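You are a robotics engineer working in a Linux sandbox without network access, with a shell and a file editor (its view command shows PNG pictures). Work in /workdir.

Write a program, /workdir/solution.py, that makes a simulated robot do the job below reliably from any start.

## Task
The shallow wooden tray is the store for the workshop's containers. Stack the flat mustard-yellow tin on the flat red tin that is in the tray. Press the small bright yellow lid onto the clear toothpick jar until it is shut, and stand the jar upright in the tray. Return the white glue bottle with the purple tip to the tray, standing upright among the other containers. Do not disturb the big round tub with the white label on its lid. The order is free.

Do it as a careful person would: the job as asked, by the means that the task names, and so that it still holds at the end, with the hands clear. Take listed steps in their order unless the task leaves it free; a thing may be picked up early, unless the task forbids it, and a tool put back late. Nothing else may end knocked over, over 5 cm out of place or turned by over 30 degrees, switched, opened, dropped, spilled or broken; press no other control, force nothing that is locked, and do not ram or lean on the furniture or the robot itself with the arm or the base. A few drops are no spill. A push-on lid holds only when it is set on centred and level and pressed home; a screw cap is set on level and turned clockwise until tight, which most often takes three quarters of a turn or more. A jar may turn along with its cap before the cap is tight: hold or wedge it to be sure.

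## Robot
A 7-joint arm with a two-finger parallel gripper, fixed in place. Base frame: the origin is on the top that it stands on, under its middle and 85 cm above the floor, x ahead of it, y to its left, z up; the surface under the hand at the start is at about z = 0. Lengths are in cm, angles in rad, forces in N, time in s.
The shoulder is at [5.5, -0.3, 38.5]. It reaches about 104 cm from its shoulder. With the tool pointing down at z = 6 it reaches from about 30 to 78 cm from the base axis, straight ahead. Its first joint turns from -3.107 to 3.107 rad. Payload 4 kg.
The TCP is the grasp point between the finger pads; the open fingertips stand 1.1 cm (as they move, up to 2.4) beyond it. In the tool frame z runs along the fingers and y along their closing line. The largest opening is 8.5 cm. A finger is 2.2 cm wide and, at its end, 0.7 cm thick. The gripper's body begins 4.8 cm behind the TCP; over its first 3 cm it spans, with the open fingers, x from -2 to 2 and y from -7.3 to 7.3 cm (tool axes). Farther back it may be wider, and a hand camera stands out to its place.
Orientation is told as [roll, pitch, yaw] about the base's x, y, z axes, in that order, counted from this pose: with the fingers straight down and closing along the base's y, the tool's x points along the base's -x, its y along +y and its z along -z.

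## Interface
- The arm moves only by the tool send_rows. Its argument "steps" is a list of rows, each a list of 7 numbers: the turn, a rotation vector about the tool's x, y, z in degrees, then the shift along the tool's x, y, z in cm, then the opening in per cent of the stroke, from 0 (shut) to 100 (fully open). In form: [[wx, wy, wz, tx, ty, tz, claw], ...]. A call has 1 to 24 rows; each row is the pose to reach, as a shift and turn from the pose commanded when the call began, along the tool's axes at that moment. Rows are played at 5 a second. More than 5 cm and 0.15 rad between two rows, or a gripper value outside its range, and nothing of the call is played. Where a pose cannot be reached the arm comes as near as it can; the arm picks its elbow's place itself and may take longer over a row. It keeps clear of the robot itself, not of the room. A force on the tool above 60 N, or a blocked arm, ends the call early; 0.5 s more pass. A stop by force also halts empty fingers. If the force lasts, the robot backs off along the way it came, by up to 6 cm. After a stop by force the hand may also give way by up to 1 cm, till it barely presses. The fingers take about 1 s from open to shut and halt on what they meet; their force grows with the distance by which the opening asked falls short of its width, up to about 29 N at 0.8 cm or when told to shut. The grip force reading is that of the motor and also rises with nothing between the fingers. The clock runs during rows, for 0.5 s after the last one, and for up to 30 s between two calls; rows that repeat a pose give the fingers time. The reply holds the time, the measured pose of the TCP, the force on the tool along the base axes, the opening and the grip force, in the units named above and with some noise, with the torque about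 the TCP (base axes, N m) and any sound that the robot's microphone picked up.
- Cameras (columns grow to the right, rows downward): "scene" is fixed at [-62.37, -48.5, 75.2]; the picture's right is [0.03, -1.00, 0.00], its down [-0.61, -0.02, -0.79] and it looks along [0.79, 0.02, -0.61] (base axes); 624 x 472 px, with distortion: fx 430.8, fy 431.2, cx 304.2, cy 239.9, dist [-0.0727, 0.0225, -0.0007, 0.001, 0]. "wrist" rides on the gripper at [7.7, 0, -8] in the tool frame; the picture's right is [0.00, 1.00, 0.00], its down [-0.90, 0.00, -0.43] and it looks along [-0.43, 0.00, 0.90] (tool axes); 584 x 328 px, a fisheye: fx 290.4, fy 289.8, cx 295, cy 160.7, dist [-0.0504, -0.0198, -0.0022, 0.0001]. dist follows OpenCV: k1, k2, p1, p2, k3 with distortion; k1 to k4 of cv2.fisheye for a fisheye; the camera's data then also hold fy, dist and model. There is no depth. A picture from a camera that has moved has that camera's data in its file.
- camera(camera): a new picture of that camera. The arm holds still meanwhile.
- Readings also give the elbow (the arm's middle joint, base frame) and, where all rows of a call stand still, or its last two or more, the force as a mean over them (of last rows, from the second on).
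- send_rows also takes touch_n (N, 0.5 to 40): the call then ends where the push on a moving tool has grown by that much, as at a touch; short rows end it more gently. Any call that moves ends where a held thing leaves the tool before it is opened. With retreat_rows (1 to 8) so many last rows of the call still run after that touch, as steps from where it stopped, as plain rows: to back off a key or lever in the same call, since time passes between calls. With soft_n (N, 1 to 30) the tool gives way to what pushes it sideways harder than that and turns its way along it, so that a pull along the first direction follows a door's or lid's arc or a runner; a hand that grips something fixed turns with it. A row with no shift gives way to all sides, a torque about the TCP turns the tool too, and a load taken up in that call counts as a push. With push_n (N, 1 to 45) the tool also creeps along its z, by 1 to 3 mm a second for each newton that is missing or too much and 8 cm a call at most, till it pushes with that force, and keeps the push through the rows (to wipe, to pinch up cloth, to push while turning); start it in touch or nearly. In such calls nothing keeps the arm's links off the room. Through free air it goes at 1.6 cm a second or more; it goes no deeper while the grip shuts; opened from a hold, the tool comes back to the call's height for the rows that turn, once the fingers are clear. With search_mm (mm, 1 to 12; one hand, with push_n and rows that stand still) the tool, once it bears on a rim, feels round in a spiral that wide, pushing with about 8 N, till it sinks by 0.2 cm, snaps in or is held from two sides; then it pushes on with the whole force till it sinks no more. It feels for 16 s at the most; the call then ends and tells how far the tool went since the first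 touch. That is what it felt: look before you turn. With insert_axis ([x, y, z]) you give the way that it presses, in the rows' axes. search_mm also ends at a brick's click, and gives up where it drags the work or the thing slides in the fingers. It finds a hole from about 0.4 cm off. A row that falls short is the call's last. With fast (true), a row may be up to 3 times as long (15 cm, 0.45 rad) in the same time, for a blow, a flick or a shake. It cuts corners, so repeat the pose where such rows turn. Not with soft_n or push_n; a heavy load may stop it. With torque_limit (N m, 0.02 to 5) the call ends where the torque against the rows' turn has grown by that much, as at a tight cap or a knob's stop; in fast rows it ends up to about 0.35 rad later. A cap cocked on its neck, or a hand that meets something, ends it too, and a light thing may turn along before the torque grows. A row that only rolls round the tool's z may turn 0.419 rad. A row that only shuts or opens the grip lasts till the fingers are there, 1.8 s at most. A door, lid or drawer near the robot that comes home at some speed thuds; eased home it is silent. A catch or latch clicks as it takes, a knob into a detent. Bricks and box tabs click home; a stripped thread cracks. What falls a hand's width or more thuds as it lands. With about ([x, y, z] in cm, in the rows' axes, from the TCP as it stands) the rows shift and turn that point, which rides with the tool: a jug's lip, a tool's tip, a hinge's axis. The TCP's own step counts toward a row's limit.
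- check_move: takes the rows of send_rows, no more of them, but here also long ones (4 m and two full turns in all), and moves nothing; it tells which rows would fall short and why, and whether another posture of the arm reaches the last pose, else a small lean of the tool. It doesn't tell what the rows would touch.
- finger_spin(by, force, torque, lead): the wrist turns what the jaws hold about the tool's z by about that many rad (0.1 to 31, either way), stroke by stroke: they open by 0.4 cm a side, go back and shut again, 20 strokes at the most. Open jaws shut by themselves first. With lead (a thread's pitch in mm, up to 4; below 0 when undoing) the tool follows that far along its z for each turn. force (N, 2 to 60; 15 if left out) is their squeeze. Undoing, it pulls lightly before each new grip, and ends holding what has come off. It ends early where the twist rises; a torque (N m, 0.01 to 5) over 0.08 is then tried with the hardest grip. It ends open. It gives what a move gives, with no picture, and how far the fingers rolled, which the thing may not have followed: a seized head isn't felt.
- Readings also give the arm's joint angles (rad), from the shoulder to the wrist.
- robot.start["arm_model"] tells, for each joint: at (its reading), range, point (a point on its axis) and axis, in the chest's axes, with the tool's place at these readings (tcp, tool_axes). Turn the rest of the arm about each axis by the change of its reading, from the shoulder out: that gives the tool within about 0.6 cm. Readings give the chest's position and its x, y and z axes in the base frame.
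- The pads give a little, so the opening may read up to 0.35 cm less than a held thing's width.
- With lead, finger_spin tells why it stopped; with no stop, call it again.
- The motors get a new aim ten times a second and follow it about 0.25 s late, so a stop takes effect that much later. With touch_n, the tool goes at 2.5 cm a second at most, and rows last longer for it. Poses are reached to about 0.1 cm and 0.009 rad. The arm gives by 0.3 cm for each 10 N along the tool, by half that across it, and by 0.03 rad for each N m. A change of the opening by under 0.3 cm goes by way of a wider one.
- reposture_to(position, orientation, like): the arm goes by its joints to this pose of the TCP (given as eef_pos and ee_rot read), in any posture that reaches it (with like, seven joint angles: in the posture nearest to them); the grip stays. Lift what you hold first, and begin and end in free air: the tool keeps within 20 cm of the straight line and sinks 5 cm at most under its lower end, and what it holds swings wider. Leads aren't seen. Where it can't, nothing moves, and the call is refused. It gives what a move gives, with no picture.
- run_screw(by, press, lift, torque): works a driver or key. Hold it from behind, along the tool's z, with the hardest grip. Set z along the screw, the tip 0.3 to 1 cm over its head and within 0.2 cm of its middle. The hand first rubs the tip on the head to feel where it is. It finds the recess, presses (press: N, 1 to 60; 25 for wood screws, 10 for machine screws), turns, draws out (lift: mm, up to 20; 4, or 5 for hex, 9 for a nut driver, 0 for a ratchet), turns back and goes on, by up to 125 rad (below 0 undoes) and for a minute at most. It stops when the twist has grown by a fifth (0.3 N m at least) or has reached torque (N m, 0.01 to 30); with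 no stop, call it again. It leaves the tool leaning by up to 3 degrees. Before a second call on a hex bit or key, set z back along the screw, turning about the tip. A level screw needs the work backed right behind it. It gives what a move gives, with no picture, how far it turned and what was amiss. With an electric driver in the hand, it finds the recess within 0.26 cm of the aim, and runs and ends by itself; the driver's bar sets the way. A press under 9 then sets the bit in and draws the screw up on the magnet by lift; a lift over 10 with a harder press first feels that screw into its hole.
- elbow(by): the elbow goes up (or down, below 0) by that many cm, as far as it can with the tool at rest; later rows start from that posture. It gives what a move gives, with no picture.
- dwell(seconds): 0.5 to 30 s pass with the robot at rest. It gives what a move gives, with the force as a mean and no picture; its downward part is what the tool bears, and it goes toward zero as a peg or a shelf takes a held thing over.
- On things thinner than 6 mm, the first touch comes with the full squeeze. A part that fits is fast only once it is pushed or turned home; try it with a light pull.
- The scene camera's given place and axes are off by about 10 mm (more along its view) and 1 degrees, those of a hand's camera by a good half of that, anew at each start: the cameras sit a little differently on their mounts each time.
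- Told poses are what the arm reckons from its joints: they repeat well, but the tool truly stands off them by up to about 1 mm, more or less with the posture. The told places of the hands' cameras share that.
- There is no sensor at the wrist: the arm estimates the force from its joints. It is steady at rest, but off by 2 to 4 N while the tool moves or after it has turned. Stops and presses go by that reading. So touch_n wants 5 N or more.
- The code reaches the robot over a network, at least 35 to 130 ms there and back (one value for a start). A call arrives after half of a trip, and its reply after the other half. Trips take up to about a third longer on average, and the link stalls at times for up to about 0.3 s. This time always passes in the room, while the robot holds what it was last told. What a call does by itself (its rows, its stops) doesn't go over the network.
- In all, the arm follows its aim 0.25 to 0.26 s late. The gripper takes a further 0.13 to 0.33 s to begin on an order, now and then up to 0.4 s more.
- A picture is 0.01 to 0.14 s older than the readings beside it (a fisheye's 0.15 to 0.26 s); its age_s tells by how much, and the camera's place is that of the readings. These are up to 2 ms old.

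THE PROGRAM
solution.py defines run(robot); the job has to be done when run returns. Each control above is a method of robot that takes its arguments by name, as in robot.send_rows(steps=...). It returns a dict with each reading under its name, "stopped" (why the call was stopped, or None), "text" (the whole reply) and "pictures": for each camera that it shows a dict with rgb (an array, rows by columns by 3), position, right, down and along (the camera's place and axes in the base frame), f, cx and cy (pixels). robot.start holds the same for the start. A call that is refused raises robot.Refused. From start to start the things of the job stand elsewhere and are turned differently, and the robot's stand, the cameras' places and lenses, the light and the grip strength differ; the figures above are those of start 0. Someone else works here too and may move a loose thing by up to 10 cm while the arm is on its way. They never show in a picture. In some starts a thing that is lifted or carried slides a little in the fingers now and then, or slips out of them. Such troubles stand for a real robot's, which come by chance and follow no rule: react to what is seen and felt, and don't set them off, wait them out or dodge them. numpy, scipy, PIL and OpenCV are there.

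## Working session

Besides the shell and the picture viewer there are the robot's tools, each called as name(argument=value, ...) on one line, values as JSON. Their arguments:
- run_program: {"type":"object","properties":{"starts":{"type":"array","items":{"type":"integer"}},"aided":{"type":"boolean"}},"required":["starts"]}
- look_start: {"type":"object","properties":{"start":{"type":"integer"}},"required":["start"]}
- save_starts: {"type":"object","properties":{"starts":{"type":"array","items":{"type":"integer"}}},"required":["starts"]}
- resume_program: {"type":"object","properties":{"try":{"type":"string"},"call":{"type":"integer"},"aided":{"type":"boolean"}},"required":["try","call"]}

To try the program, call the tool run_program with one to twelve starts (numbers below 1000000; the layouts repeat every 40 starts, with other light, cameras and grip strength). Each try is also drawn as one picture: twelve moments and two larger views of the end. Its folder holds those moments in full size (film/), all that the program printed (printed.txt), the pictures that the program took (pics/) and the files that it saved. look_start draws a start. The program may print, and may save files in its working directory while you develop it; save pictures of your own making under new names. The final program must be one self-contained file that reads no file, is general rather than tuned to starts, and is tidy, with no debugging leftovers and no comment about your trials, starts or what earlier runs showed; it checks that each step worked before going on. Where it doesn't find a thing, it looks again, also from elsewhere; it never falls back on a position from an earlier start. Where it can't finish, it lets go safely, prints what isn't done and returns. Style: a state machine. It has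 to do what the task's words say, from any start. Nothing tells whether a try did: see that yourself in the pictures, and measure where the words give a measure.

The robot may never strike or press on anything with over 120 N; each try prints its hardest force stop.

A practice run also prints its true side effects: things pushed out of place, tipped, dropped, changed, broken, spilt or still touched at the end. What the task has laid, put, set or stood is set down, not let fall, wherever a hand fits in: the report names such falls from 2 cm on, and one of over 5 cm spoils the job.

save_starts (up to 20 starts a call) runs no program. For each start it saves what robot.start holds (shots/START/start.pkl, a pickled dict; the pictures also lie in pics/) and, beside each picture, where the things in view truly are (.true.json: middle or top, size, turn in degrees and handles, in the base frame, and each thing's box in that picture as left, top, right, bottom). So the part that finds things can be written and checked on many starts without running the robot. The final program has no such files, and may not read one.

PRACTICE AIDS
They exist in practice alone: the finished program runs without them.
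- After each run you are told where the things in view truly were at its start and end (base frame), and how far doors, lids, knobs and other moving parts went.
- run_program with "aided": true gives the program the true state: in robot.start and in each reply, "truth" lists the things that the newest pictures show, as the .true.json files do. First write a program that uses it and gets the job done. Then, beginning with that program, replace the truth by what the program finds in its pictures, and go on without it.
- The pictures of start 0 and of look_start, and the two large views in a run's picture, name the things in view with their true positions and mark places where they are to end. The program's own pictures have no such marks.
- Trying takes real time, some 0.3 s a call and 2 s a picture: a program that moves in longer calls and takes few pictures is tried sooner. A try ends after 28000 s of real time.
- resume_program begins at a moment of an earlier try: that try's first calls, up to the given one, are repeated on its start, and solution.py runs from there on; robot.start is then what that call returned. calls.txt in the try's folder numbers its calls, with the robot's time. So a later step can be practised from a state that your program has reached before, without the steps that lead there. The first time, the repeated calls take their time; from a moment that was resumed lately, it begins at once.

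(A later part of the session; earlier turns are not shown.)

```bash
cd /workdir && cat src/p1_geometry.py src/p2_things.py
```

```text
from collections import Counter
from copy import copy
from dataclasses import dataclass, field, replace
from enum import Enum, auto
from functools import lru_cache
from itertools import combinations, product

import cv2
import numpy as np
from scipy import ndimage
from scipy.optimize import least_squares
from scipy.spatial.distance import cdist
from scipy.spatial.transform import Rotation

# ---------------------------------------------------------------------------
# Geometry (cm, rad, N; base frame unless said otherwise)
# ---------------------------------------------------------------------------

UP = np.array([0.0, 0.0, 1.0])
FINGERS_DOWN = np.diag([-1.0, 1.0, -1.0])
SHOULDER = np.array([6.0, 0.0, 38.5])
UPPER_ARM, FOREARM, HAND_LENGTH = 42.1, 31.4, 30.95
FULL_OPEN = 8.5


def unit(v):
    return v / np.linalg.norm(v, axis=-1, keepdims=True)


def wrap(angle):
    return (angle + np.pi) % (2 * np.pi) - np.pi


def level(angle):
    return np.array([np.cos(angle), np.sin(angle), 0.0])


def bearing(v):
    return np.arctan2(v[1], v[0])


def azimuth(p):
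    return bearing(p[:2] - SHOULDER[:2])


def apart(a, b):
    return float(np.hypot(a[0] - b[0], a[1] - b[1]))


def at_height(p, z):
    return np.array([p[0], p[1], z], float)


def turn(rotvec):
    return Rotation.from_rotvec(rotvec).as_matrix()


def turn_of(matrix):
    return Rotation.from_matrix(matrix).as_rotvec()


def tool_axes(heading, lean):
    """Tool axes (columns) with a level closing line.

    heading: where the camera side faces, seen from above.
    lean: turn about the closing line; above 0 the camera is on top.
    """
    side = level(heading)
    x = np.cos(lean) * side + np.sin(lean) * UP
    z = np.sin(lean) * side - np.cos(lean) * UP
    return np.array([x, [side[1], -side[0], 0.0], z]).T


def fingertip(opening):
    """How far the fingertips stand beyond the TCP at this opening."""
    return np.sqrt(5.715 ** 2 - (opening / 2 - 0.49) ** 2) - 3.2


@dataclass(frozen=True)
class Pose:
    p: np.ndarray
    heading: float
    lean: float = 0.0

    @property
    def axes(self):
        return tool_axes(self.heading, self.lean)

    @property
    def roll(self):
        """Heading counted from 'camera away from the base'."""
        return wrap(self.heading - azimuth(self.p))

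    @property
    def skew(self):
        """How far the hand leans out of the arm's upright plane."""
        return abs(np.sin(self.roll) * np.sin(self.lean))

    def shifted(self, offset):
        return replace(self, p=self.p + offset)

    def to_base(self, local):
        return self.p + np.asarray(local) @ self.axes.T

    def to_tool(self, point):
        return (point - self.p) @ self.axes


def arm_joints(pose):
    """Wrist and elbow (held up) for a pose."""
    wrist = pose.p - HAND_LENGTH * pose.axes[:, 2]
    span = np.linalg.norm(wrist - SHOULDER)
    along = (wrist - SHOULDER) / span
    foot = (span ** 2 + UPPER_ARM ** 2 - FOREARM ** 2) / (2 * span)
    rise = np.sqrt(max(UPPER_ARM ** 2 - foot ** 2, 0.0))
    return wrist, SHOULDER + foot * along + rise * unit(UP - along[2] * along)


def swung_elbow(pose):
    """Where the elbow goes if it follows the hand's lean out of the arm's upright plane, as it tends to."""
    wrist, elbow = arm_joints(pose)
    along, z = unit(wrist - SHOULDER), pose.axes[:, 2]
    centre, out = SHOULDER + (elbow - SHOULDER) @ along * along, unit(z - z @ along * along + 1e-6 * UP)
    return centre + np.copysign(np.linalg.norm(elbow - centre), out[2]) * out


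def reach_margin(pose):
    """Roughly how many cm the pose lies inside the arm's reach."""
    wrist, elbow = arm_joints(pose)
    span = np.linalg.norm(wrist - SHOULDER)
    bend = np.arccos(np.clip(unit(wrist - elbow) @ pose.axes[:, 2], -1, 1))
    return min(span - 24.6, 73.0 - span, 20 * (1.95 - bend),
               20 * (2.7 - abs(pose.roll)), apart(wrist, SHOULDER) - 17.0)


def straight(start, goal, step):
    """Poses from start to goal along a straight line."""
    shift, spin, tilt = goal.p - start.p, wrap(goal.heading - start.heading), goal.lean - start.lean
    count = int(np.ceil(max(np.linalg.norm(shift) / step, np.hypot(spin, tilt) / 0.1, 1)))
    return [Pose(start.p + t * shift, start.heading + t * spin, start.lean + t * tilt)
            for t in np.arange(1, count + 1) / count]


def tool_of(reading):
    """Measured TCP and tool axes."""
    axes = Rotation.from_euler("xyz", reading["ee_rot"]).as_matrix() @ FINGERS_DOWN
    return np.array(reading["eef_pos"], float), axes


def pose_of(reading):
    p, axes = tool_of(reading)
    heading = bearing(axes[:, 1]) + np.pi / 2
    return Pose(p, heading, np.arctan2(axes[2, 0], -axes[2, 2]))



# ---------------------------------------------------------------------------
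# The things and their shapes
# ---------------------------------------------------------------------------

@dataclass(frozen=True)
class Colour:
    """How a colour is told from the rest of a white-balanced picture."""
    hue: tuple
    saturation: tuple
    value: tuple
    contrast: tuple       # RGB weights that fall off at the colour's edge
    clarity: float = 1.0  # share of that edge that stands out from the worktop


ANY_HUE = (-60, 300)
RED = Colour((-22, 2), (0.42, 1), (0.12, 2), (1, -1, 0))
MUSTARD = Colour((33.5, 42), (0.6, 1), (0.2, 2), (0, 1, -1))
YELLOW = Colour((43, 58), (0.6, 1), (0.2, 2), (0, 1, -1))
PURPLE = Colour((250, 295), (0.35, 1), (0.08, 2), (0, -1, 1))
WOOD = Colour((12, 42), (0.25, 0.72), (0.12, 2), (1, 0, -1))
TOOTHPICKS = Colour((15, 48), (0.16, 0.7), (0.12, 2), (0.33, 0.33, 0.33))
GLASS = Colour(ANY_HUE, (0, 0.4), (0.2, 0.7), (-0.5, 0, 1))
WHITE = Colour(ANY_HUE, (0, 0.2), (0.45, 2), (0, 0, 1))
BLACK = Colour(ANY_HUE, (0, 1), (0, 0.1), (-0.5, -0.5, 0), clarity=0.7)


@dataclass(frozen=True, eq=False)
class Part:
    """A convex piece, as points in its thing's frame (origin under the foot's middle)."""
    points: np.ndarray
    colour: Colour = None
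    label: tuple = (-1, -1)  # between these heights a label hides the colour

    def plain(self, points):
        return (points[:, 2] < self.label[0]) | (points[:, 2] > self.label[1])


def lathe(*profile):
    """Rings through (radius, height) pairs."""
    angle = np.linspace(0, 2 * np.pi, 60, endpoint=False)
    return np.vstack([np.c_[r * np.cos(angle), r * np.sin(angle), z + 0 * angle] for r, z in profile])


def block(length, width, height):
    return np.array([[x * length / 2, y * width / 2, z * height] for x in (-1, 1) for y in (-1, 1) for z in (0, 1)])


def flask(*profile):
    """Rounded rectangles through (half length, half width, height) triples."""
    angle = np.linspace(0, 2 * np.pi, 60, endpoint=False)
    x, y = (np.sign(v) * np.abs(v) ** 0.72 for v in (np.cos(angle), np.sin(angle)))
    return np.vstack([np.c_[a * x, b * y, z + 0 * angle] for a, b, z in profile])


@dataclass(frozen=True)
class Handle:
    """Where a thing is gripped: height on its axis, width there, and how far the fingertips pass it."""
    height: float
    width: float
    bite: float


@dataclass(frozen=True, eq=False)
class Kind:
    """parts[0] is the part that it is found by, parts[-1] its body; bulk lists (radius, top) from the foot up.

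    waists are heights at which its body can be gripped when it lies.
    """
    name: str
    parts: tuple
    bulk: tuple
    handle: Handle = None
    waists: tuple = ()

    @property
    def radius(self):
        return max(r for r, _ in self.bulk)

    @property
    def height(self):
        return self.bulk[-1][1]

    @property
    def flat(self):
        return self.height < 2 * self.radius

    @property
    def colour(self):
        return self.parts[0].colour

    @property
    def clues(self):
        """The parts to look out for when it has fallen: an upturned lid shows little but its black inside."""
        return self.parts[:2 if self is LID else 1]


TRAY_SIZE, TRAY_WALL, TRAY_FLOOR = np.array([27.0, 19.0, 4.0]), 0.8, 0.4
LID_SEAT = 6.2  # height of the shut lid's lower edge over the jar's foot


def tin_parts(colour):
    return Part(lathe((3.48, 1.75), (3.55, 2.6)), colour), Part(lathe((3.4, 0), (3.4, 1.7)))


def lid_parts(base):
    dome = lathe((2.16, 1.0), (2.17, 1.6), (2.07, 2.1), (1.88, 2.45), (1.35, 2.7))
    return Part(dome + base * UP, YELLOW), Part(lathe((2.1, base), (2.1, base + 0.95)), BLACK)


TRAY = Kind("tray", (Part(block(*TRAY_SIZE + [0.15, 0.15, 0]), WOOD),), ((16.5, 4.0),))
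TUB = Kind("tub", (Part(lathe((4.25, 9.3)), WHITE),), ((5.9, 9.3),))
RED_TIN = Kind("red tin", tin_parts(RED), ((3.6, 2.6),))
TIN = Kind("mustard tin", tin_parts(MUSTARD), ((3.6, 2.6),), Handle(2.1, 7.1, 1.2), waists=(0.8,))
LID = Kind("lid", lid_parts(0), ((2.2, 2.7),), Handle(0.8, 4.4, 0.55))
JAR = Kind("jar", (Part(lathe((2.0, 0), (2.0, 7.0)), TOOTHPICKS),), ((2.0, 7.0),), Handle(5.0, 4.0, 1.5))
SHUT_JAR = Kind("shut jar", (*lid_parts(LID_SEAT), Part(lathe((2.0, 0), (2.0, LID_SEAT)), GLASS)),
                ((2.2, 8.9),), Handle(6.8, 4.4, 1.6), waists=(4.0, 5.0, 2.5))
BOTTLE = Kind("bottle", (Part(lathe((1.44, 13.55), (1.44, 14.95)), PURPLE),
                         Part(lathe((0.78, 14.95), (0.3, 17.6)), PURPLE),
                         Part(flask((3.0, 1.8, 0.0), (3.29, 2.09, 0.45), (3.29, 2.09, 9.55), (3.08, 1.9, 10.3),
                                    (1.05, 1.05, 13.2)), WHITE, label=(1.0, 8.4))),
              ((3.3, 11.5), (1.6, 15.0), (0.7, 17.5)), Handle(14.1, 2.9, 1.6), waists=(6.5, 8.5, 4.5, 2.5))


@dataclass(frozen=True, eq=False)
class Thing:
    kind: Kind
    foot: np.ndarray
    axes: np.ndarray = field(default_factory=lambda: np.eye(3))

    @property
    def axis(self):
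        return self.axes[:, 2]

    @property
    def tilt(self):
        return np.arccos(np.clip(self.axis[2], -1, 1))

    @property
    def upright(self):
        return self.tilt < 0.12

    @property
    def middle(self):
        return self.along(self.kind.height / 2)

    def along(self, height):
        return self.foot + height * self.axis

    def to_base(self, local):
        return self.foot + np.asarray(local) @ self.axes.T

    def shape(self, part):
        return self.to_base(part.points)

    @property
    def telling_parts(self):
        """The parts whose colour tells where it is; black counts only when it is turned up to the light."""
        return [part for part in self.kind.parts if part.colour and (part.colour is not BLACK or self.tilt > 1.0)]

    @property
    def mark(self):
        """Middle of the part that it is found by."""
        return self.to_base(self.kind.parts[0].points.mean(0))

    @property
    def points(self):
        return np.vstack([self.to_base(part.points[::4]) for part in self.kind.parts])

    @property
    def hull(self):
        """A convex shape that covers most of what the thing hides."""
        radius, top = self.kind.bulk[0]
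        return self.to_base(lathe((radius, 0), (radius, top))[::3])

    def stood(self, foot):
        """The thing upright on this foot, facing as it does now."""
        return Thing(self.kind, foot, turn(bearing(self.axes[:, 0]) * UP))

    def to_local(self, points):
        return (points - self.foot) @ self.axes

    def prisms(self, xy):
        """Upright cylinders that cover the thing, each as (distance from the places xy, top)."""
        bottom = 0.0
        for radius, top in self.kind.bulk:
            count = 1 if self.upright else 2 + int((top - bottom) / 2)
            for height in np.linspace(top, bottom, count):
                centre = self.along(height)
                yield np.linalg.norm(xy - centre[:2], axis=-1) - radius, centre[2] + radius * np.sin(self.tilt)
            bottom = top

    def nudged(self, change):
        """Shifted by change[:3] and turned about its middle by change[3:]."""
        axes = turn(change[3:]) @ self.axes
        return Thing(self.kind, self.middle + change[:3] - axes[:, 2] * self.kind.height / 2, axes)
```

```bash
cd /workdir && cat src/p3_vision.py
```

```text
# ---------------------------------------------------------------------------
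# Vision: find colour patches, then fit the known shapes to their edges
# ---------------------------------------------------------------------------

EDGE_BLEED = 0.3  # pixels by which blur makes a bright thing look larger


class View:
    """A picture and its camera. mount (turn, shift) corrects the camera's told place."""

    def __init__(self, picture, mount):
        rgb = cv2.GaussianBlur(picture["rgb"].astype(np.float32) / 255, (0, 0), 0.7)
        top, low = rgb.max(2), rgb.min(2)
        grey = rgb[(top - low < 0.2 * top) & (top > 0.12) & (top < 0.95)]
        cast = np.median(grey / grey.mean(1, keepdims=True), axis=0) if len(grey) else np.ones(3)
        self.rgb = (rgb / cast).astype(np.float32)
        self.hsv = cv2.cvtColor(self.rgb, cv2.COLOR_RGB2HSV)
        self.mount = mount
        self.told_origin = np.array(picture["position"], float)
        self.told_axes = Rotation.from_matrix(np.array([picture[k] for k in ("right", "down", "along")]).T).as_matrix()
        self.focal = np.array([picture["f"], picture.get("fy", picture["f"])])
        self.centre = np.array([picture["cx"], picture["cy"]])
        self.dist = np.array(picture["dist"], float)
        self.fisheye = picture["model"] == "fisheye"
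        self.blocked = np.zeros(rgb.shape[:2], np.uint8)

    @property
    def origin(self):
        return self.told_origin + self.told_axes @ self.mount[3:]

    @property
    def axes(self):
        return self.told_axes @ turn(self.mount[:3])

    def project(self, points):
        q, k = (np.atleast_2d(points) - self.origin) @ self.axes, self.dist
        if self.fisheye:
            r = np.hypot(q[:, 0], q[:, 1]) + 1e-9
            angle = np.minimum(np.arctan2(r, q[:, 2]), 1.4)
            xy = q[:, :2] * (angle * np.polyval([*k[::-1], 1], angle ** 2) / r)[:, None]
        else:
            x, y = np.clip(q[:, :2] / np.maximum(q[:, 2:], 1e-3), -1.5, 1.5).T
            r2 = x * x + y * y
            gain = np.polyval([k[4], k[1], k[0], 1], r2)
            xy = np.c_[x * gain + 2 * k[2] * x * y + k[3] * (r2 + 2 * x * x),
                       y * gain + 2 * k[3] * x * y + k[2] * (r2 + 2 * y * y)]
        return xy * self.focal + self.centre

    def rays(self, pixels):
        xy = ((np.atleast_2d(pixels) - self.centre) / self.focal)[:, None]
        undistort = cv2.fisheye.undistortPoints if self.fisheye else cv2.undistortPoints
        return unit(np.c_[undistort(xy, np.eye(3), self.dist)[:, 0], np.ones(len(xy))]) @ self.axes.T

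    def on_plane(self, pixels, z):
        rays = self.rays(pixels)
        return self.origin + rays * ((z - self.origin[2]) / np.minimum(rays[:, 2:], -0.02))

    def shows(self, pixels, border=3):
        """Which pixels lie in the picture and are not behind the hand."""
        rows, columns = self.blocked.shape
        x, y = np.round(pixels).astype(int).T
        inside = (x >= border) & (x < columns - border) & (y >= border) & (y < rows - border)
        if self.fisheye:
            inside &= np.linalg.norm((pixels - self.centre) / self.focal, axis=1) < 0.95
        return inside & (self.blocked[y.clip(0, rows - 1), x.clip(0, columns - 1)] == 0)

    def mask(self, colour, glare=0.0):
        """Where the colour is; glare is the share of its saturation that may be washed out."""
        hue, saturation, value = (self.hsv[..., 0] + 60) % 360 - 60, self.hsv[..., 1], self.hsv[..., 2]
        return ((hue >= colour.hue[0]) & (hue <= colour.hue[1]) & (value >= colour.value[0]) & (value <= colour.value[1])
                & (saturation >= (1 - glare) * colour.saturation[0]) & (saturation <= colour.saturation[1]))

    def outline(self, points, count=60):
        """Evenly spread places on a convex shape's outline, as weights on its points."""
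        rays = points - self.origin
        ahead = unit(rays.mean(0))
        across = np.linalg.svd(ahead[None])[2][1]
        flat = rays @ np.c_[across, np.cross(ahead, across)] / np.maximum(rays @ ahead, 0.1)[:, None]
        hull = cv2.convexHull(np.float32(1000 * flat), returnPoints=False)[:, 0]
        hull = np.append(hull, hull[0])
        run = np.append(0, np.cumsum(np.linalg.norm(np.diff(flat[hull], axis=0), axis=1)))
        place = np.interp((np.arange(count) + 0.5) / count * run[-1], run, np.arange(len(hull)))
        side, share = place.astype(int), place % 1
        weights = np.zeros((count, len(points)))
        weights[np.arange(count), hull[side]] = 1 - share
        weights[np.arange(count), hull[side + 1]] += share
        return weights

    def silhouette(self, points):
        return self.project(self.outline(points) @ points)

    def filled(self, *shapes):
        area = np.zeros_like(self.blocked)
        for points in shapes:
            cv2.fillPoly(area, [np.int32(np.round(self.silhouette(points)))], 1)
        return area

    def past(self, shapes):
        """This view without the parts that these shapes cover."""
        view = copy(self)
        view.blocked = self.blocked | cv2.dilate(self.filled(*shapes), np.ones((7, 7)))
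        return view

    def whole(self):
        """This view with nothing left out."""
        view = copy(self)
        view.blocked = np.zeros_like(self.blocked)
        return view

    def sample(self, image, pixels):
        return cv2.remap(image, np.float32(pixels), None, cv2.INTER_LINEAR, borderMode=cv2.BORDER_REPLICATE)


@dataclass
class Edges:
    """Edge points found in a view for some places (in the thing's frame) on its outline."""
    view: View
    places: np.ndarray
    pixels: np.ndarray
    normals: np.ndarray
    expected: float
    slack: float  # pixels by which an edge may lie off the outline and still be on it

    def misses(self, thing):
        return np.sum((self.view.project(thing.to_base(self.places)) - self.pixels) * self.normals, axis=1)


def hiding(view, thing, part):
    """Shapes of the thing's other parts that lie between this part and the camera."""
    eye, heights = thing.to_local(view.origin)[2], part.points[:, 2]
    return [thing.shape(other) for other in thing.kind.parts
            if heights.max() < min(eye, other.points[:, 2].mean()) or heights.min() > max(eye, other.points[:, 2].mean())]


def find_edges(view, thing, part, reach):
    """Look across a part's expected outline, up to reach cm each way, for its colour's edge."""
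    points = thing.shape(part)
    weights = view.outline(points)
    pixels = view.project(weights @ points)
    tangents = unit(np.roll(pixels, -1, 0) - np.roll(pixels, 1, 0) + 1e-9)
    normals = tangents[:, ::-1] * [1, -1]
    normals *= np.sign(np.sum(normals * (pixels - pixels.mean(0))))
    scale = view.focal[0] / np.linalg.norm(points.mean(0) - view.origin)
    span = max(2.5, reach * scale)
    offsets = np.arange(-span - 1, span + 1.1, 0.5)
    lines = pixels[:, None] + offsets[:, None] * normals[:, None]
    profile = np.mean([view.sample(view.rgb, lines + t * tangents[:, None]) for t in (-1, 0, 1)], axis=0)
    profile = profile @ np.float32(part.colour.contrast)
    fall = profile[:, :-4] - profile[:, 4:]
    best = np.argmax(fall * np.exp(-0.5 * (offsets[2:-2] / span) ** 2), axis=1).clip(1, fall.shape[1] - 2)
    before, peak, after = (fall[np.arange(len(fall)), best + i] for i in (-1, 0, 1))
    offset = offsets[best + 2] + 0.25 * np.clip((before - after) / np.minimum(before - 2 * peak + after, -1e-6), -2, 2)
    found = pixels + (offset[:, None] - EDGE_BLEED) * normals
    visible = view.shows(pixels) & view.shows(found) & part.plain(weights @ part.points)
    alike = [thing.shape(other) for other in thing.kind.parts if other is not part and other.colour is part.colour]
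    covered = view.filled(*alike, *hiding(view, thing, part))
    visible &= view.sample(covered, (pixels + 2 * normals * bool(alike))[None])[0] == 0
    good = visible & (peak > max(0.012, 0.25 * np.percentile(peak, 75)))
    return Edges(view, (weights @ part.points)[good], found[good], normals[good],
                 expected=visible.sum() * part.colour.clarity, slack=max(1.2, 0.08 * scale))


STANDING = np.eye(6)[:2]
TURNING = np.eye(6)[[0, 1, 5]]
FLOATING = np.eye(6)[:3]
TUMBLING = np.diag([1, 1, 1, 0.3, 0.3, 0.3])


def fit(things, freedoms, views, reaches=(0.8, 0.3, 0.15), mount=None):
    """Move each thing along its freedoms till its outline meets the views' edges.

    With mount, that camera correction is fitted too. Returns the things, and
    for each the share of its visible outline that has an edge right on it.
    """
    bounds = np.cumsum([0] + [len(free) for free in freedoms])
    for reach in reaches:
        edges = [[find_edges(view, thing, part, reach) for view in views for part in thing.telling_parts
                  if view.shows(view.project(thing.to_base(part.points.mean(0))), -30)[0]]
                 for thing in things]

        def moved(x):
            return [thing.nudged(x[a:b] @ free) for thing, free, a, b in zip(things, freedoms, bounds, bounds[1:])]

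        def misses(x):
            terms = [0.05 * x[:bounds[-1]]]
            if mount is not None:
                mount[:] = x[bounds[-1]:]
                terms.append(mount * [30, 30, 30, 1, 1, 1])
            return np.concatenate(terms + [e.misses(thing) for thing, group in zip(moved(x), edges) for e in group])

        start = np.append(np.zeros(bounds[-1]), [] if mount is None else mount)
        best = least_squares(misses, start, loss="cauchy", f_scale=0.4 + reach, max_nfev=15).x
        misses(best)
        things = moved(best)
    support = [sum(np.sum(np.abs(e.misses(thing)) < e.slack) for e in group) / max(sum(e.expected for e in group), 30)
               for thing, group in zip(things, edges)]
    return things, support


def patches(view, colour):
    """Centre (pixels) and area of each patch of a colour, the largest first."""
    mask = cv2.morphologyEx(np.uint8(view.mask(colour) & (view.blocked == 0)), cv2.MORPH_CLOSE, np.ones((5, 5)))
    _, _, stats, centres = cv2.connectedComponentsWithStats(mask if colour is BLACK else np.uint8(ndimage.binary_fill_holes(mask)))
    order = [i for i in np.argsort(-stats[:, cv2.CC_STAT_AREA]) if i and stats[i, cv2.CC_STAT_AREA] >= 12]
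    return [(centres[i], stats[i, cv2.CC_STAT_AREA]) for i in order[:16]]


def glimpses(view, part):
    """Sight lines to patches that could be this part of a fallen thing, each with the place where it would lie."""
    for centre, area in patches(view, part.colour):
        place = view.on_plane(centre, 2.3)[0]
        share = area / np.pi / (np.abs(part.points[:, 0]).max() * view.focal[0] / np.linalg.norm(place - view.origin)) ** 2
        if apart(place, SHOULDER) < 110 and (part.colour is not BLACK or 0.5 < share < 1.8):
            yield view.rays(centre)[0], place


def overlap(thing, main, views):
    """How well (0 to 1) the colour of this main part lies where the views would show it."""
    shape = thing.shape(main)
    both = either = 1e-3
    for view in views:
        if not view.shows(view.project(shape.mean(0)))[0]:
            continue
        expected = np.zeros(view.blocked.shape, bool)
        for part in thing.kind.parts:
            if part.colour is main.colour:
                expected |= view.filled(thing.shape(part)) > view.filled(*hiding(view, thing, part))
        counted = ((view.filled(1.3 * shape - 0.3 * shape.mean(0)) > 0) | expected) & (view.blocked == 0)
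        both += np.sum(view.mask(main.colour, 0.35) & expected & counted) / max(counted.sum(), 1)
        either += np.sum((view.mask(main.colour) | expected) & counted) / max(counted.sum(), 1)
    return both / either


def standing_guesses(kind, view, ground):
    """Where the thing could stand upright, going by patches of its colour of about the right size."""
    for centre, area in patches(view, kind.colour):
        thing = Thing(kind, at_height(view.on_plane(centre, ground + kind.parts[0].points[:, 2].mean())[0], ground))
        if apart(thing.foot, SHOULDER) < 115 and 0.2 < area / max(view.filled(thing.shape(kind.parts[0])).sum(), 1) < 2.2:
            yield thing


def refit(thing, freedom, views, reach=1.0):
    """The thing fitted to the views, and how well (0 to 1) it then matches them."""
    (thing,), (support,) = fit([thing], [freedom], views, reach * np.array([1.0, 0.5, 0.25, 0.12]))
    colour = max(overlap(thing, part, views) for part in thing.kind.clues[:2 if thing.tilt > 2.0 else 1])
    return thing, min(1.0, support) * min(1.0, colour / (0.2 if thing.kind is JAR else 0.6))


def find_standing(kind, views, ground=0.0, allowed=lambda thing: True):
    """The best match for a thing that stands upright at this height, and how good it is."""
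    guesses = []
    for view in views:
        for guess in standing_guesses(kind, view, ground):
            if allowed(guess) and all(apart(guess.foot, other.foot) > 0.4 * kind.radius for other in guesses):
                guesses.append(guess)
    yaws = np.linspace(0, np.pi, {TRAY: 6, BOTTLE: 3}.get(kind, 1), endpoint=False)
    fits = [refit(replace(guess, axes=turn(yaw * UP)), sliding(guess), views, max(0.3 * kind.radius, 1.2))
            for guess in guesses[:8] for yaw in yaws]
    return best_of(match for match in fits if allowed(match[0]))


def sliding(thing):
    """The ways in which the thing can move on its support and look different."""
    return STANDING if thing.upright and thing.kind not in (TRAY, BOTTLE) else TURNING


def best_of(matches):
    return max(matches, key=lambda match: match[1], default=(None, 0.0))


def crossings(views, part, near):
    """Places near this one where the part may be: where sight lines to its colour meet, or come down."""
    lines = [[(view.origin, ray, place) for ray, place in glimpses(view, part) if apart(place, near) < 22][:3] for view in views]
    places = []
    for first, second in combinations(lines, 2):
        for (a, u, _), (b, v, _) in product(first, second):
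            s, t = np.linalg.lstsq(np.c_[u, -v], b - a, rcond=None)[0]
            if np.linalg.norm(a + s * u - b - t * v) < 1.5 and -1 < a[2] + s * u[2] < 17:
                places.append((a + s * u + b + t * v) / 2)
    places += [found[0][2] for found in lines if found]
    return [place for i, place in enumerate(places) if all(np.linalg.norm(place - other) > 0.8 for other in places[:i])]


def attitudes(kind):
    tilts, count = ((0, 0.5, 1.0, 1.57, 2.0, 2.6, 3.14), 12) if kind.flat else ((0.4, 0.7, 0.95, 1.15, 1.35, 1.57, 1.8), 48)
    return np.array([turn(2 * np.pi * i / count * UP) @ turn([tilt, 0, 0]) for tilt in tilts for i in range(count)])


def colour_hits(kind, feet, axes, views):
    """For many poses at once: how much of each part lies on its own colour."""
    score = np.zeros(len(feet))
    for view, part in product(views, [part for part in kind.parts if part.colour]):
        probes = part.points[part.plain(part.points)][::5]
        probes = 0.8 * probes + 0.2 * part.points.mean(0)
        pixels = view.project((feet[:, None] + probes @ axes.transpose(0, 2, 1)).reshape(-1, 3))
        hits = view.sample(np.float32(view.mask(part.colour, 0.2)), pixels.reshape(len(feet), -1, 2))
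        score += (hits * view.shows(pixels).reshape(hits.shape)).mean(1) * (0.3 if part.colour is GLASS else 1.0)
    return score


def find_fallen(kind, views, near):
    """The best match for a thing in any attitude near this place, and how good it is."""
    turns = attitudes(kind)
    guesses = []
    for part in kind.clues:
        for place in crossings(views, part, near):
            feet = place - turns @ part.points.mean(0)
            scores = colour_hits(kind, feet, turns, views)
            guesses += [(score, Thing(kind, foot, axes)) for score, foot, axes in zip(scores, feet, turns)]
    chosen = []
    for _, guess in sorted(guesses, key=lambda guess: -guess[0]):
        new_tilt = all(abs(guess.tilt - other.tilt) > 0.1 for other in chosen)
        distinct = len(chosen) < 5 and all(guess.axis @ other.axis < 0.96 or apart(guess.mark, other.mark) > 2 for other in chosen)
        if (new_tilt or distinct) and guess.points[:, 2].min() > -1.5:
            chosen.append(guess)
    matches = [refit(guess, TUMBLING, views, 1.2) for guess in chosen]
    thing, match = best_of(match for match in matches if match[0].points[:, 2].min() > -0.8)
    return refit(thing, TUMBLING, views, 0.5) if thing else (None, 0.0)


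def swing(thing, height, axis):
    """The freedom to turn about an axis through the thing's point at this height."""
    return np.append(np.cross(axis, thing.middle - thing.along(height)), axis)


def find_slid(thing, handle, pose, view):
    """The best match for a gripped thing that may have slid and tilted between the pads."""
    x, y, z = pose.axes.T
    freedom = np.array([np.append(x, 0 * x), np.append(z, 0 * z), np.append(0.2 * y, 0 * y),
                        0.1 * swing(thing, handle.height, y), 0.02 * swing(thing, handle.height, np.cross(y, thing.axis))])
    starts = product((0, -0.8, 0.8), (0, -0.8, 0.8), (0,), (0, -2, 2), (0,))
    return best_of(refit(thing.nudged(np.array(start) @ freedom), freedom, [view], 0.8) for start in starts)
```

```bash
cd /workdir && cat src/p4_world.py src/p6_arm.py
```

```text
# ---------------------------------------------------------------------------
# What is known of the room, and how much room the hand has in it
# ---------------------------------------------------------------------------

BASE_RADIUS = 15.5
ELBOW_GAP, FOREARM_RADIUS = 13.0, 6.0
HEADROOM = 2.0   # kept over the ground
OVERPASS = 2.7   # kept over things: more than a load can sink in the fingers and still be held


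def hand_boxes(opening):
    """The hand as boxes (x, y and z ranges in the tool frame); the first six make the fingers."""
    tip, gap = fingertip(opening), opening / 2
    finger = [((-1.1, 1.1), (gap, gap + 0.75), (tip - 2.0, tip)),
              ((-1.1, 1.1), (gap, gap + 1.3), (tip - 4.2, tip - 2.0)),
              ((-1.9, 1.9), (gap, gap + 3.1), (tip - 7.0, tip - 4.2))]
    return finger + [(x, (-y[1], -y[0]), z) for x, y, z in finger] + [
        ((-2.0, 2.0), (-6.6, 6.6), (-9.5, -4.8)),
        ((-5.5, 0.0), (-3.0, 3.0), (-12.0, -7.0)),
        ((0.0, 9.7), (-1.8, 1.8), (-11.5, -7.0)),
        ((0.0, 8.5), (-4.7, 4.7), (-17.0, -13.5))]


def box_surface(box, spacing=1.2):
    lines = [np.linspace(low, high, int(np.ceil((high - low) / spacing)) + 1) for low, high in box]
    grid = np.stack(np.meshgrid(*lines, indexing="ij"), axis=-1)
    inner = np.zeros(grid.shape[:3], bool)
    inner[1:-1, 1:-1, 1:-1] = True
    return grid[~inner]


@lru_cache(maxsize=None)
def hand_points(opening):
    wrist = lathe(*[(4.6, -z) for z in (7.8, 10, 12.5, 15, 18, 22, 26, 31, 36)])[::3]
    return np.vstack([wrist] + [box_surface(box) for box in hand_boxes(opening)])


def placed(poses, local):
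    return np.array([pose.to_base(local) for pose in poses])


@dataclass
class World:
    things: dict = field(default_factory=dict)
    unsure: set = field(default_factory=set)   # kinds that may no longer be where they are noted
    walls: list = field(default_factory=list)  # (outward normal, offset)
    worktop: np.ndarray = field(default_factory=lambda: np.zeros((0, 3)))  # places well inside its edges
    litter: np.ndarray = field(default_factory=lambda: np.zeros((0, 3)))   # places where nothing should be stood

    def note(self, thing):
        self.things[thing.kind] = thing
        self.unsure.discard(thing.kind)

    def knows(self, kind):
        return kind in self.things and kind not in self.unsure

    def without(self, kinds):
        return replace(self, things={kind: thing for kind, thing in self.things.items() if kind not in kinds})

    def in_front(self, view, kind, place):
        """Shapes of the other things that may hide this place from the view."""
        return [thing.hull for thing in self.things.values() if thing.kind not in (kind, TRAY, *self.unsure)
                and np.linalg.norm(thing.along(thing.kind.bulk[0][1]) - view.origin) < np.linalg.norm(place - view.origin) - 2]

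    def off_worktop(self, places):
        """How far each place is from the part of the worktop where a falling thing is safe."""
        return cdist(places[:, :2], self.worktop[:, :2]).min(1, initial=99.0)

    def wall_gap(self, point):
        return min((offset - point @ normal for normal, offset in self.walls), default=99.0)

    def margin(self, pose):
        """How far the pose lies inside what the arm can reach with its elbow and forearm clear."""
        wrist, elbow = arm_joints(pose)
        elbows = [elbow, swung_elbow(pose)]
        margins = [reach_margin(pose)] + [self.wall_gap(elbow) - ELBOW_GAP for elbow in elbows]
        if wrist[2] < 25:
            margins.append(self.room(np.linspace(wrist, elbows, 7)[1:4].reshape(-1, 3)) - FOREARM_RADIUS)
        return min(margins)

    def inside_tray(self, points):
        """How far points lie inside the tray's inner walls (below 0: outside them)."""
        over = np.abs(self.things[TRAY].to_local(points)[..., :2]) - TRAY_SIZE[:2] / 2
        outside = np.linalg.norm(np.maximum(over, 0), axis=-1) + np.minimum(over.max(-1), 0)
        return -outside - TRAY_WALL

    def ground(self, points):
        return TRAY_FLOOR * (self.inside_tray(points) > 0) if TRAY in self.things else 0.0 * points[..., 2]

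    def prisms(self, points, skip):
        """For each obstacle: the points' level distance from it, and its top."""
        xy = points[..., :2]
        yield np.linalg.norm(xy, axis=-1) - BASE_RADIUS, 45.0
        for normal, offset in self.walls:
            yield offset - xy @ normal[:2], 200.0
        for kind, thing in self.things.items():
            if kind is TRAY:
                yield np.abs(self.inside_tray(points) + TRAY_WALL / 2) - TRAY_WALL / 2, TRAY_SIZE[2]
            elif kind not in skip:
                yield from thing.prisms(xy)

    def room(self, points, skip=()):
        return least_gap(points, self.prisms(points, skip))

    def lift_needed(self, points, skip):
        """For each set of points along a way: how far it must rise to pass over what is beside it."""
        lifts = []
        for gap, top in self.prisms(points, skip):
            at_ends = gap[[0, -1]].min() - 0.1
            beside = 1.8 if top < 6 else min(1.8, max(at_ends, 1.0) if top < 40 else at_ends)
            lifts.append(np.where(gap < beside, top + OVERPASS - points[..., 2], -99.0).max(-1))
        return np.max(lifts, axis=0)

    def floor_gap(self, spots, kind):
        """Level distance between a thing standing at each spot and its neighbours."""
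        return np.min([gap for gap, _ in self.prisms(spots, (kind,))], axis=0) - kind.radius

    def tray_spot(self, kind, later):
        """The roomiest place in the tray that also leaves room for the kinds that come later."""
        x, y = np.meshgrid(*[np.arange(-side / 2, side / 2, 0.4) for side in TRAY_SIZE[:2]])
        spots = self.things[TRAY].to_base(np.c_[x.ravel(), y.ravel(), np.full(x.size, TRAY_FLOOR)])
        spots = spots[self.inside_tray(spots) > 2]

        def gaps(of):
            to_litter = cdist(spots, self.litter).min(1, initial=99.0) - of.radius
            return np.minimum(self.floor_gap(spots, of), np.maximum(to_litter + 0.4, 0.2))

        score = gaps(kind)
        for other in later:
            shared = np.minimum(gaps(other), cdist(spots, spots) - kind.radius - other.radius).max(1)
            score = np.minimum(score, shared) + 0.1 * score
        best = np.argmax(score)
        return spots[best] if gaps(kind)[best] > 0 else None

    def free_spots(self, thing):
        """Places on the worktop with room all round; first those that are handy for the arm and near the thing."""
        places = self.worktop[self.inside_tray(self.worktop) < 0]
        gap = np.minimum(self.floor_gap(places, thing.kind), cdist(places, self.litter).min(1, initial=99.0))
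        radius = np.linalg.norm(places[:, :2] - SHOULDER[:2], axis=1)
        cost = (np.linalg.norm(places - thing.middle, axis=1) + 6 * np.maximum(9 - gap, 0)
                + 6 * np.maximum(np.abs(radius - 55) - 14, 0))
        spots = []
        for i in np.argsort(cost):
            if gap[i] > 3 and all(apart(places[i], spot) > 7 for spot in spots):
                spots.append(places[i])
        return spots

    def spot_under(self, thing):
        """The place right under a carried thing, in a list that is empty unless it can stand there."""
        spot = at_height(thing.foot, self.ground(thing.foot))[None]
        free = self.floor_gap(spot, thing.kind)[0] > 0.3 and cdist(spot, self.litter).min(initial=99.0) > thing.kind.radius
        return list(spot) if free and self.off_worktop(spot)[0] < 3 else []


def least_gap(points, prisms):
    """The least distance from each set of points to upright prisms (below 0: inside one)."""
    gaps = []
    for gap, top in prisms:
        over = points[..., 2] - top
        gaps.append((np.hypot(np.maximum(gap, 0), np.maximum(over, 0)) + np.minimum(np.maximum(gap, over), 0)).min(-1))
    return np.min(gaps, axis=0)


def gap_to(thing, points):
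    """The least distance from the points to a thing in any attitude."""
    local = thing.to_local(points)
    local[:, 2] = np.maximum(local[:, 2], thing.kind.bulk[0][1] - local[:, 2])
    return least_gap(local, Thing(thing.kind, 0 * UP).prisms(local[:, :2]))


def plan_view(views, points):
    """Each view's brightness at a grid of points; NaN where it doesn't show them."""
    layers = []
    for view in views:
        pixels = view.project(points.reshape(-1, 3))
        layer = view.sample(view.rgb.mean(2), pixels.reshape(*points.shape[:2], 2))
        layer[~view.shows(pixels).reshape(layer.shape)] = np.nan
        layers.append(layer)
    return np.array(layers)


def map_worktop(world, views):
    """Note the extent of the dark worktop round the tray, and the bright wall behind it."""
    x, y = np.meshgrid(*2 * [np.arange(-60.0, 60.5)])
    grid, distance = world.things[TRAY].foot + np.stack([x, y, 0 * x], axis=-1), np.hypot(x, y)
    layers = plan_view(views, grid)
    layers /= np.nanpercentile(layers[:, distance < 30], 25, axis=1)[:, None, None]
    light = np.fmin.reduce(layers)
    seen = np.isfinite(light) & (distance < 55)

    steps = []
    for angle in np.radians(np.arange(0, 360, 1.5)):
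        band = np.round(x[seen] * np.cos(angle) + y[seen] * np.sin(angle)).astype(int) + 60
        profile = np.bincount(band, light[seen], 121) / (np.bincount(band, minlength=121) + 10)
        rise = np.convolve(profile, [1] * 4 + [-1] * 4, "same")[77:110] / 4
        steps.append((rise.max(), angle, 16.5 + np.argmax(rise)))
    rise, angle, offset = max(steps)
    if rise > 1.0:
        world.walls = [(level(angle), offset + level(angle) @ world.things[TRAY].foot - 1.0)]

    regions, _ = ndimage.label((np.nan_to_num(light, nan=9.0) < 1.5) | (world.inside_tray(grid) > -4))
    inland = ndimage.distance_transform_edt(np.pad(ndimage.binary_fill_holes(regions == regions[60, 60]), 1))[1:-1, 1:-1]
    off_base = np.linalg.norm(grid, axis=-1) > BASE_RADIUS + 9
    world.worktop = grid[(inland > 7) & off_base & (x % 2 == 0) & (y % 2 == 0)]


def map_litter(world, views):
    """Note small dark bits that lie on the tray's floor, so that nothing is stood on them."""
    x, y = np.meshgrid(*[np.arange(-side / 2, side / 2, 0.1) for side in TRAY_SIZE[:2]])
    grid = world.things[TRAY].to_base(np.stack([x, y, TRAY_FLOOR + 0.2 + 0 * x], axis=-1))
    shade = [layer / cv2.morphologyEx(np.nan_to_num(layer) + 1e-3, cv2.MORPH_CLOSE, np.ones((13, 13)))
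             for layer in plan_view(views, grid)]
    dark = (np.ma.median(np.ma.masked_invalid(shade), axis=0).filled(1.0) < 0.89) & (world.inside_tray(grid) > 0)
    regions, _ = ndimage.label(ndimage.binary_dilation(dark, iterations=3))
    small = [i + 1 for i, box in enumerate(ndimage.find_objects(regions))
             if max(side.stop - side.start for side in box) < 26 and np.sum(dark[box]) > 12]
    world.litter = grid[dark & np.isin(regions, small)]


# ---------------------------------------------------------------------------
# The arm, its fingers and its cameras
# ---------------------------------------------------------------------------

SCATTER = 0.035  # how far a move ends from its aim, along each axis


class Arm:
    def __init__(self, robot, world):
        self.robot, self.world = robot, world
        self.reading = robot.start
        self.aim, self.aim_axes = tool_of(robot.start)  # the pose last commanded; rows count from it
        self.doubt = 0.0                                # variance of self.aim
        self.claw = 100.0
        self.mount = np.zeros(6)
        self.sounds = ""
        self.stuck = False                              # it has fallen short of a pose in its present posture

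    @property
    def pose(self):
        return pose_of(self.reading)

    @property
    def roll(self):
        """The pose's roll, on the side to which the wrist is wound."""
        joints = self.reading["joint angles"]
        roll, wound = self.pose.roll, joints[4] + joints[6]
        return roll + 2 * np.pi * np.sign(wound) * (abs(roll - wound) > np.pi)

    @property
    def twisted(self):
        """Whether the forearm has wound round farther than the hand's lean calls for."""
        joints = np.abs(self.reading["joint angles"])
        return joints[4] > 1.5 + 2 * self.pose.skew or max(joints[2], joints[4], joints[6]) > 2.95

    @property
    def width(self):
        return float(np.clip(round(self.reading["gripper_width"], 1), 0.0, FULL_OPEN))

    def send(self, rows, **options):
        try:
            self.reading = self.robot.send_rows(steps=[[*map(float, row), self.claw] for row in rows], **options)
        except self.robot.Refused as refusal:
            raise Setback(f"a move was refused: {refusal}")
        self.sounds += str(self.reading.get("heard") or "")
        if np.any(rows) or self.reading["stopped"]:
            self.track(np.asarray(rows[-1]))
        return self.reading["stopped"]

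    def track(self, row):
        """Reckon the commanded pose from the last row and from the pose reached, which scatters round it."""
        aim, aim_axes = self.aim + self.aim_axes @ row[3:], self.aim_axes @ turn(np.radians(row[:3]))
        p, axes = tool_of(self.reading)
        off, twist = p - aim, turn_of(axes @ aim_axes.T)
        lost = self.reading["stopped"] or np.linalg.norm(off) > 0.3 or np.linalg.norm(twist) > 0.02
        self.doubt += 1.0 if lost else 1e-4 + (0.003 * np.linalg.norm(row[3:])) ** 2
        gain = self.doubt / (self.doubt + SCATTER ** 2)
        self.aim, self.aim_axes = aim + gain * off, turn(gain * twist) @ aim_axes
        self.doubt = 1.0 if lost else self.doubt * (1 - gain)

    def follow(self, poses, touch=None):
        """Go through the poses. With touch (N), stop at such a push and return True."""
        goal = poses[-1]
        poses = [pose for a, b in zip([self.pose, *poses], poses) for pose in straight(a, b, 4.0)]
        poses += [] if touch else [goal, goal]
        tight = any(pose.skew > 0.15 or self.world.wall_gap(swung_elbow(pose)) < ELBOW_GAP + 9 for pose in poses)
        size = 12 if tight and not touch else 24
        for first in range(0, len(poses), size):
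            batch = poses[first:first + size]
            if not touch:
                self.raise_elbow()
            stopped = self.send(self.rows(batch), **({"touch_n": touch} if touch else {}))
            if stopped and touch and "left the tool" not in stopped:
                return True
            if stopped:
                raise Setback(stopped)
            if np.linalg.norm(self.pose.p - batch[-1].p) > 3.0:
                self.stuck = True
                raise Setback("the arm fell short of a pose")
        return False

    def raise_elbow(self):
        """The elbow wanders sideways as the hand turns; bring it back up, away from the wall."""
        top, elbow = arm_joints(self.pose)[1], np.array(self.reading["elbow"])
        near_wall = self.world.wall_gap(elbow) < min(ELBOW_GAP + 2, self.world.wall_gap(top) - 4)
        if (near_wall or apart(top, elbow) > 13.0) and top[2] > elbow[2] + 0.3:
            self.shift_posture(self.robot.elbow, by=float(top[2] - elbow[2] + 0.5))

    def untwist(self, pose):
        """Go to this pose, which is in free air, in the arm's plain posture."""
        self.stuck = False
        orientation = Rotation.from_matrix(pose.axes @ FINGERS_DOWN).as_euler("xyz")
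        self.shift_posture(self.robot.reposture_to, position=pose.p.tolist(), orientation=orientation.tolist(),
                           like=[float(azimuth(pose.p)), 0.4, 0.0, 1.6, 0.0, 1.1, float(pose.roll)])

    def shift_posture(self, control, **arguments):
        try:
            self.reading = control(**arguments)
        except self.robot.Refused as refusal:
            raise Setback(f"a change of posture was refused: {refusal}")
        (self.aim, self.aim_axes), self.doubt = tool_of(self.reading), 1.0
        if self.reading["stopped"]:
            raise Setback(self.reading["stopped"])

    def rows(self, poses):
        return [[*np.degrees(turn_of(self.aim_axes.T @ pose.axes)), *(pose.p - self.aim) @ self.aim_axes] for pose in poses]

    def slide(self, goal, step=2.0, touch=None):
        return self.follow(straight(self.pose, goal, step), touch)

    def feel_in(self):
        """Bear lightly on a rim and feel round in a spiral till the held thing sinks in."""
        self.send(np.zeros((3, 6)), push_n=6.0, search_mm=4.0, insert_axis=[*map(float, -UP @ self.aim_axes)])
        self.aim, self.doubt = self.pose.p, 1.0

    def rise(self, height):
        """Go up by this much, drawing in or out a little where the reach asks for it."""
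        start = self.pose
        goals = [start.shifted(height * UP + out * level(azimuth(start.p))) for out in (0, -0.5, 0.5, -1, 1, -2, 2, -4, 4)]
        self.slide(next((goal for goal in goals if reach_margin(goal) > -0.2), goals[0]), step=1.5)

    def grip(self, opening):
        self.claw = 100.0 * opening / FULL_OPEN
        self.send(np.zeros((3, 6)))

    @property
    def holding(self):
        """Whether something keeps the fingers from shutting as far as they are told."""
        return self.width > self.claw * FULL_OPEN / 100.0 + 0.4

    def wait(self, seconds):
        self.reading = self.robot.dwell(seconds=seconds)

    def look(self):
        return self.wrist_view(self.robot.camera(camera="wrist")["pictures"]["wrist"])

    def look_from_afar(self):
        return View(self.robot.camera(camera="scene")["pictures"]["scene"], np.zeros(6))

    def wrist_view(self, picture):
        p, axes = tool_of(self.reading)
        fingers = [p + np.array(list(product(*box))) @ axes.T for box in hand_boxes(self.width)[:6]]
        return View(picture, self.mount).past(fingers)
```

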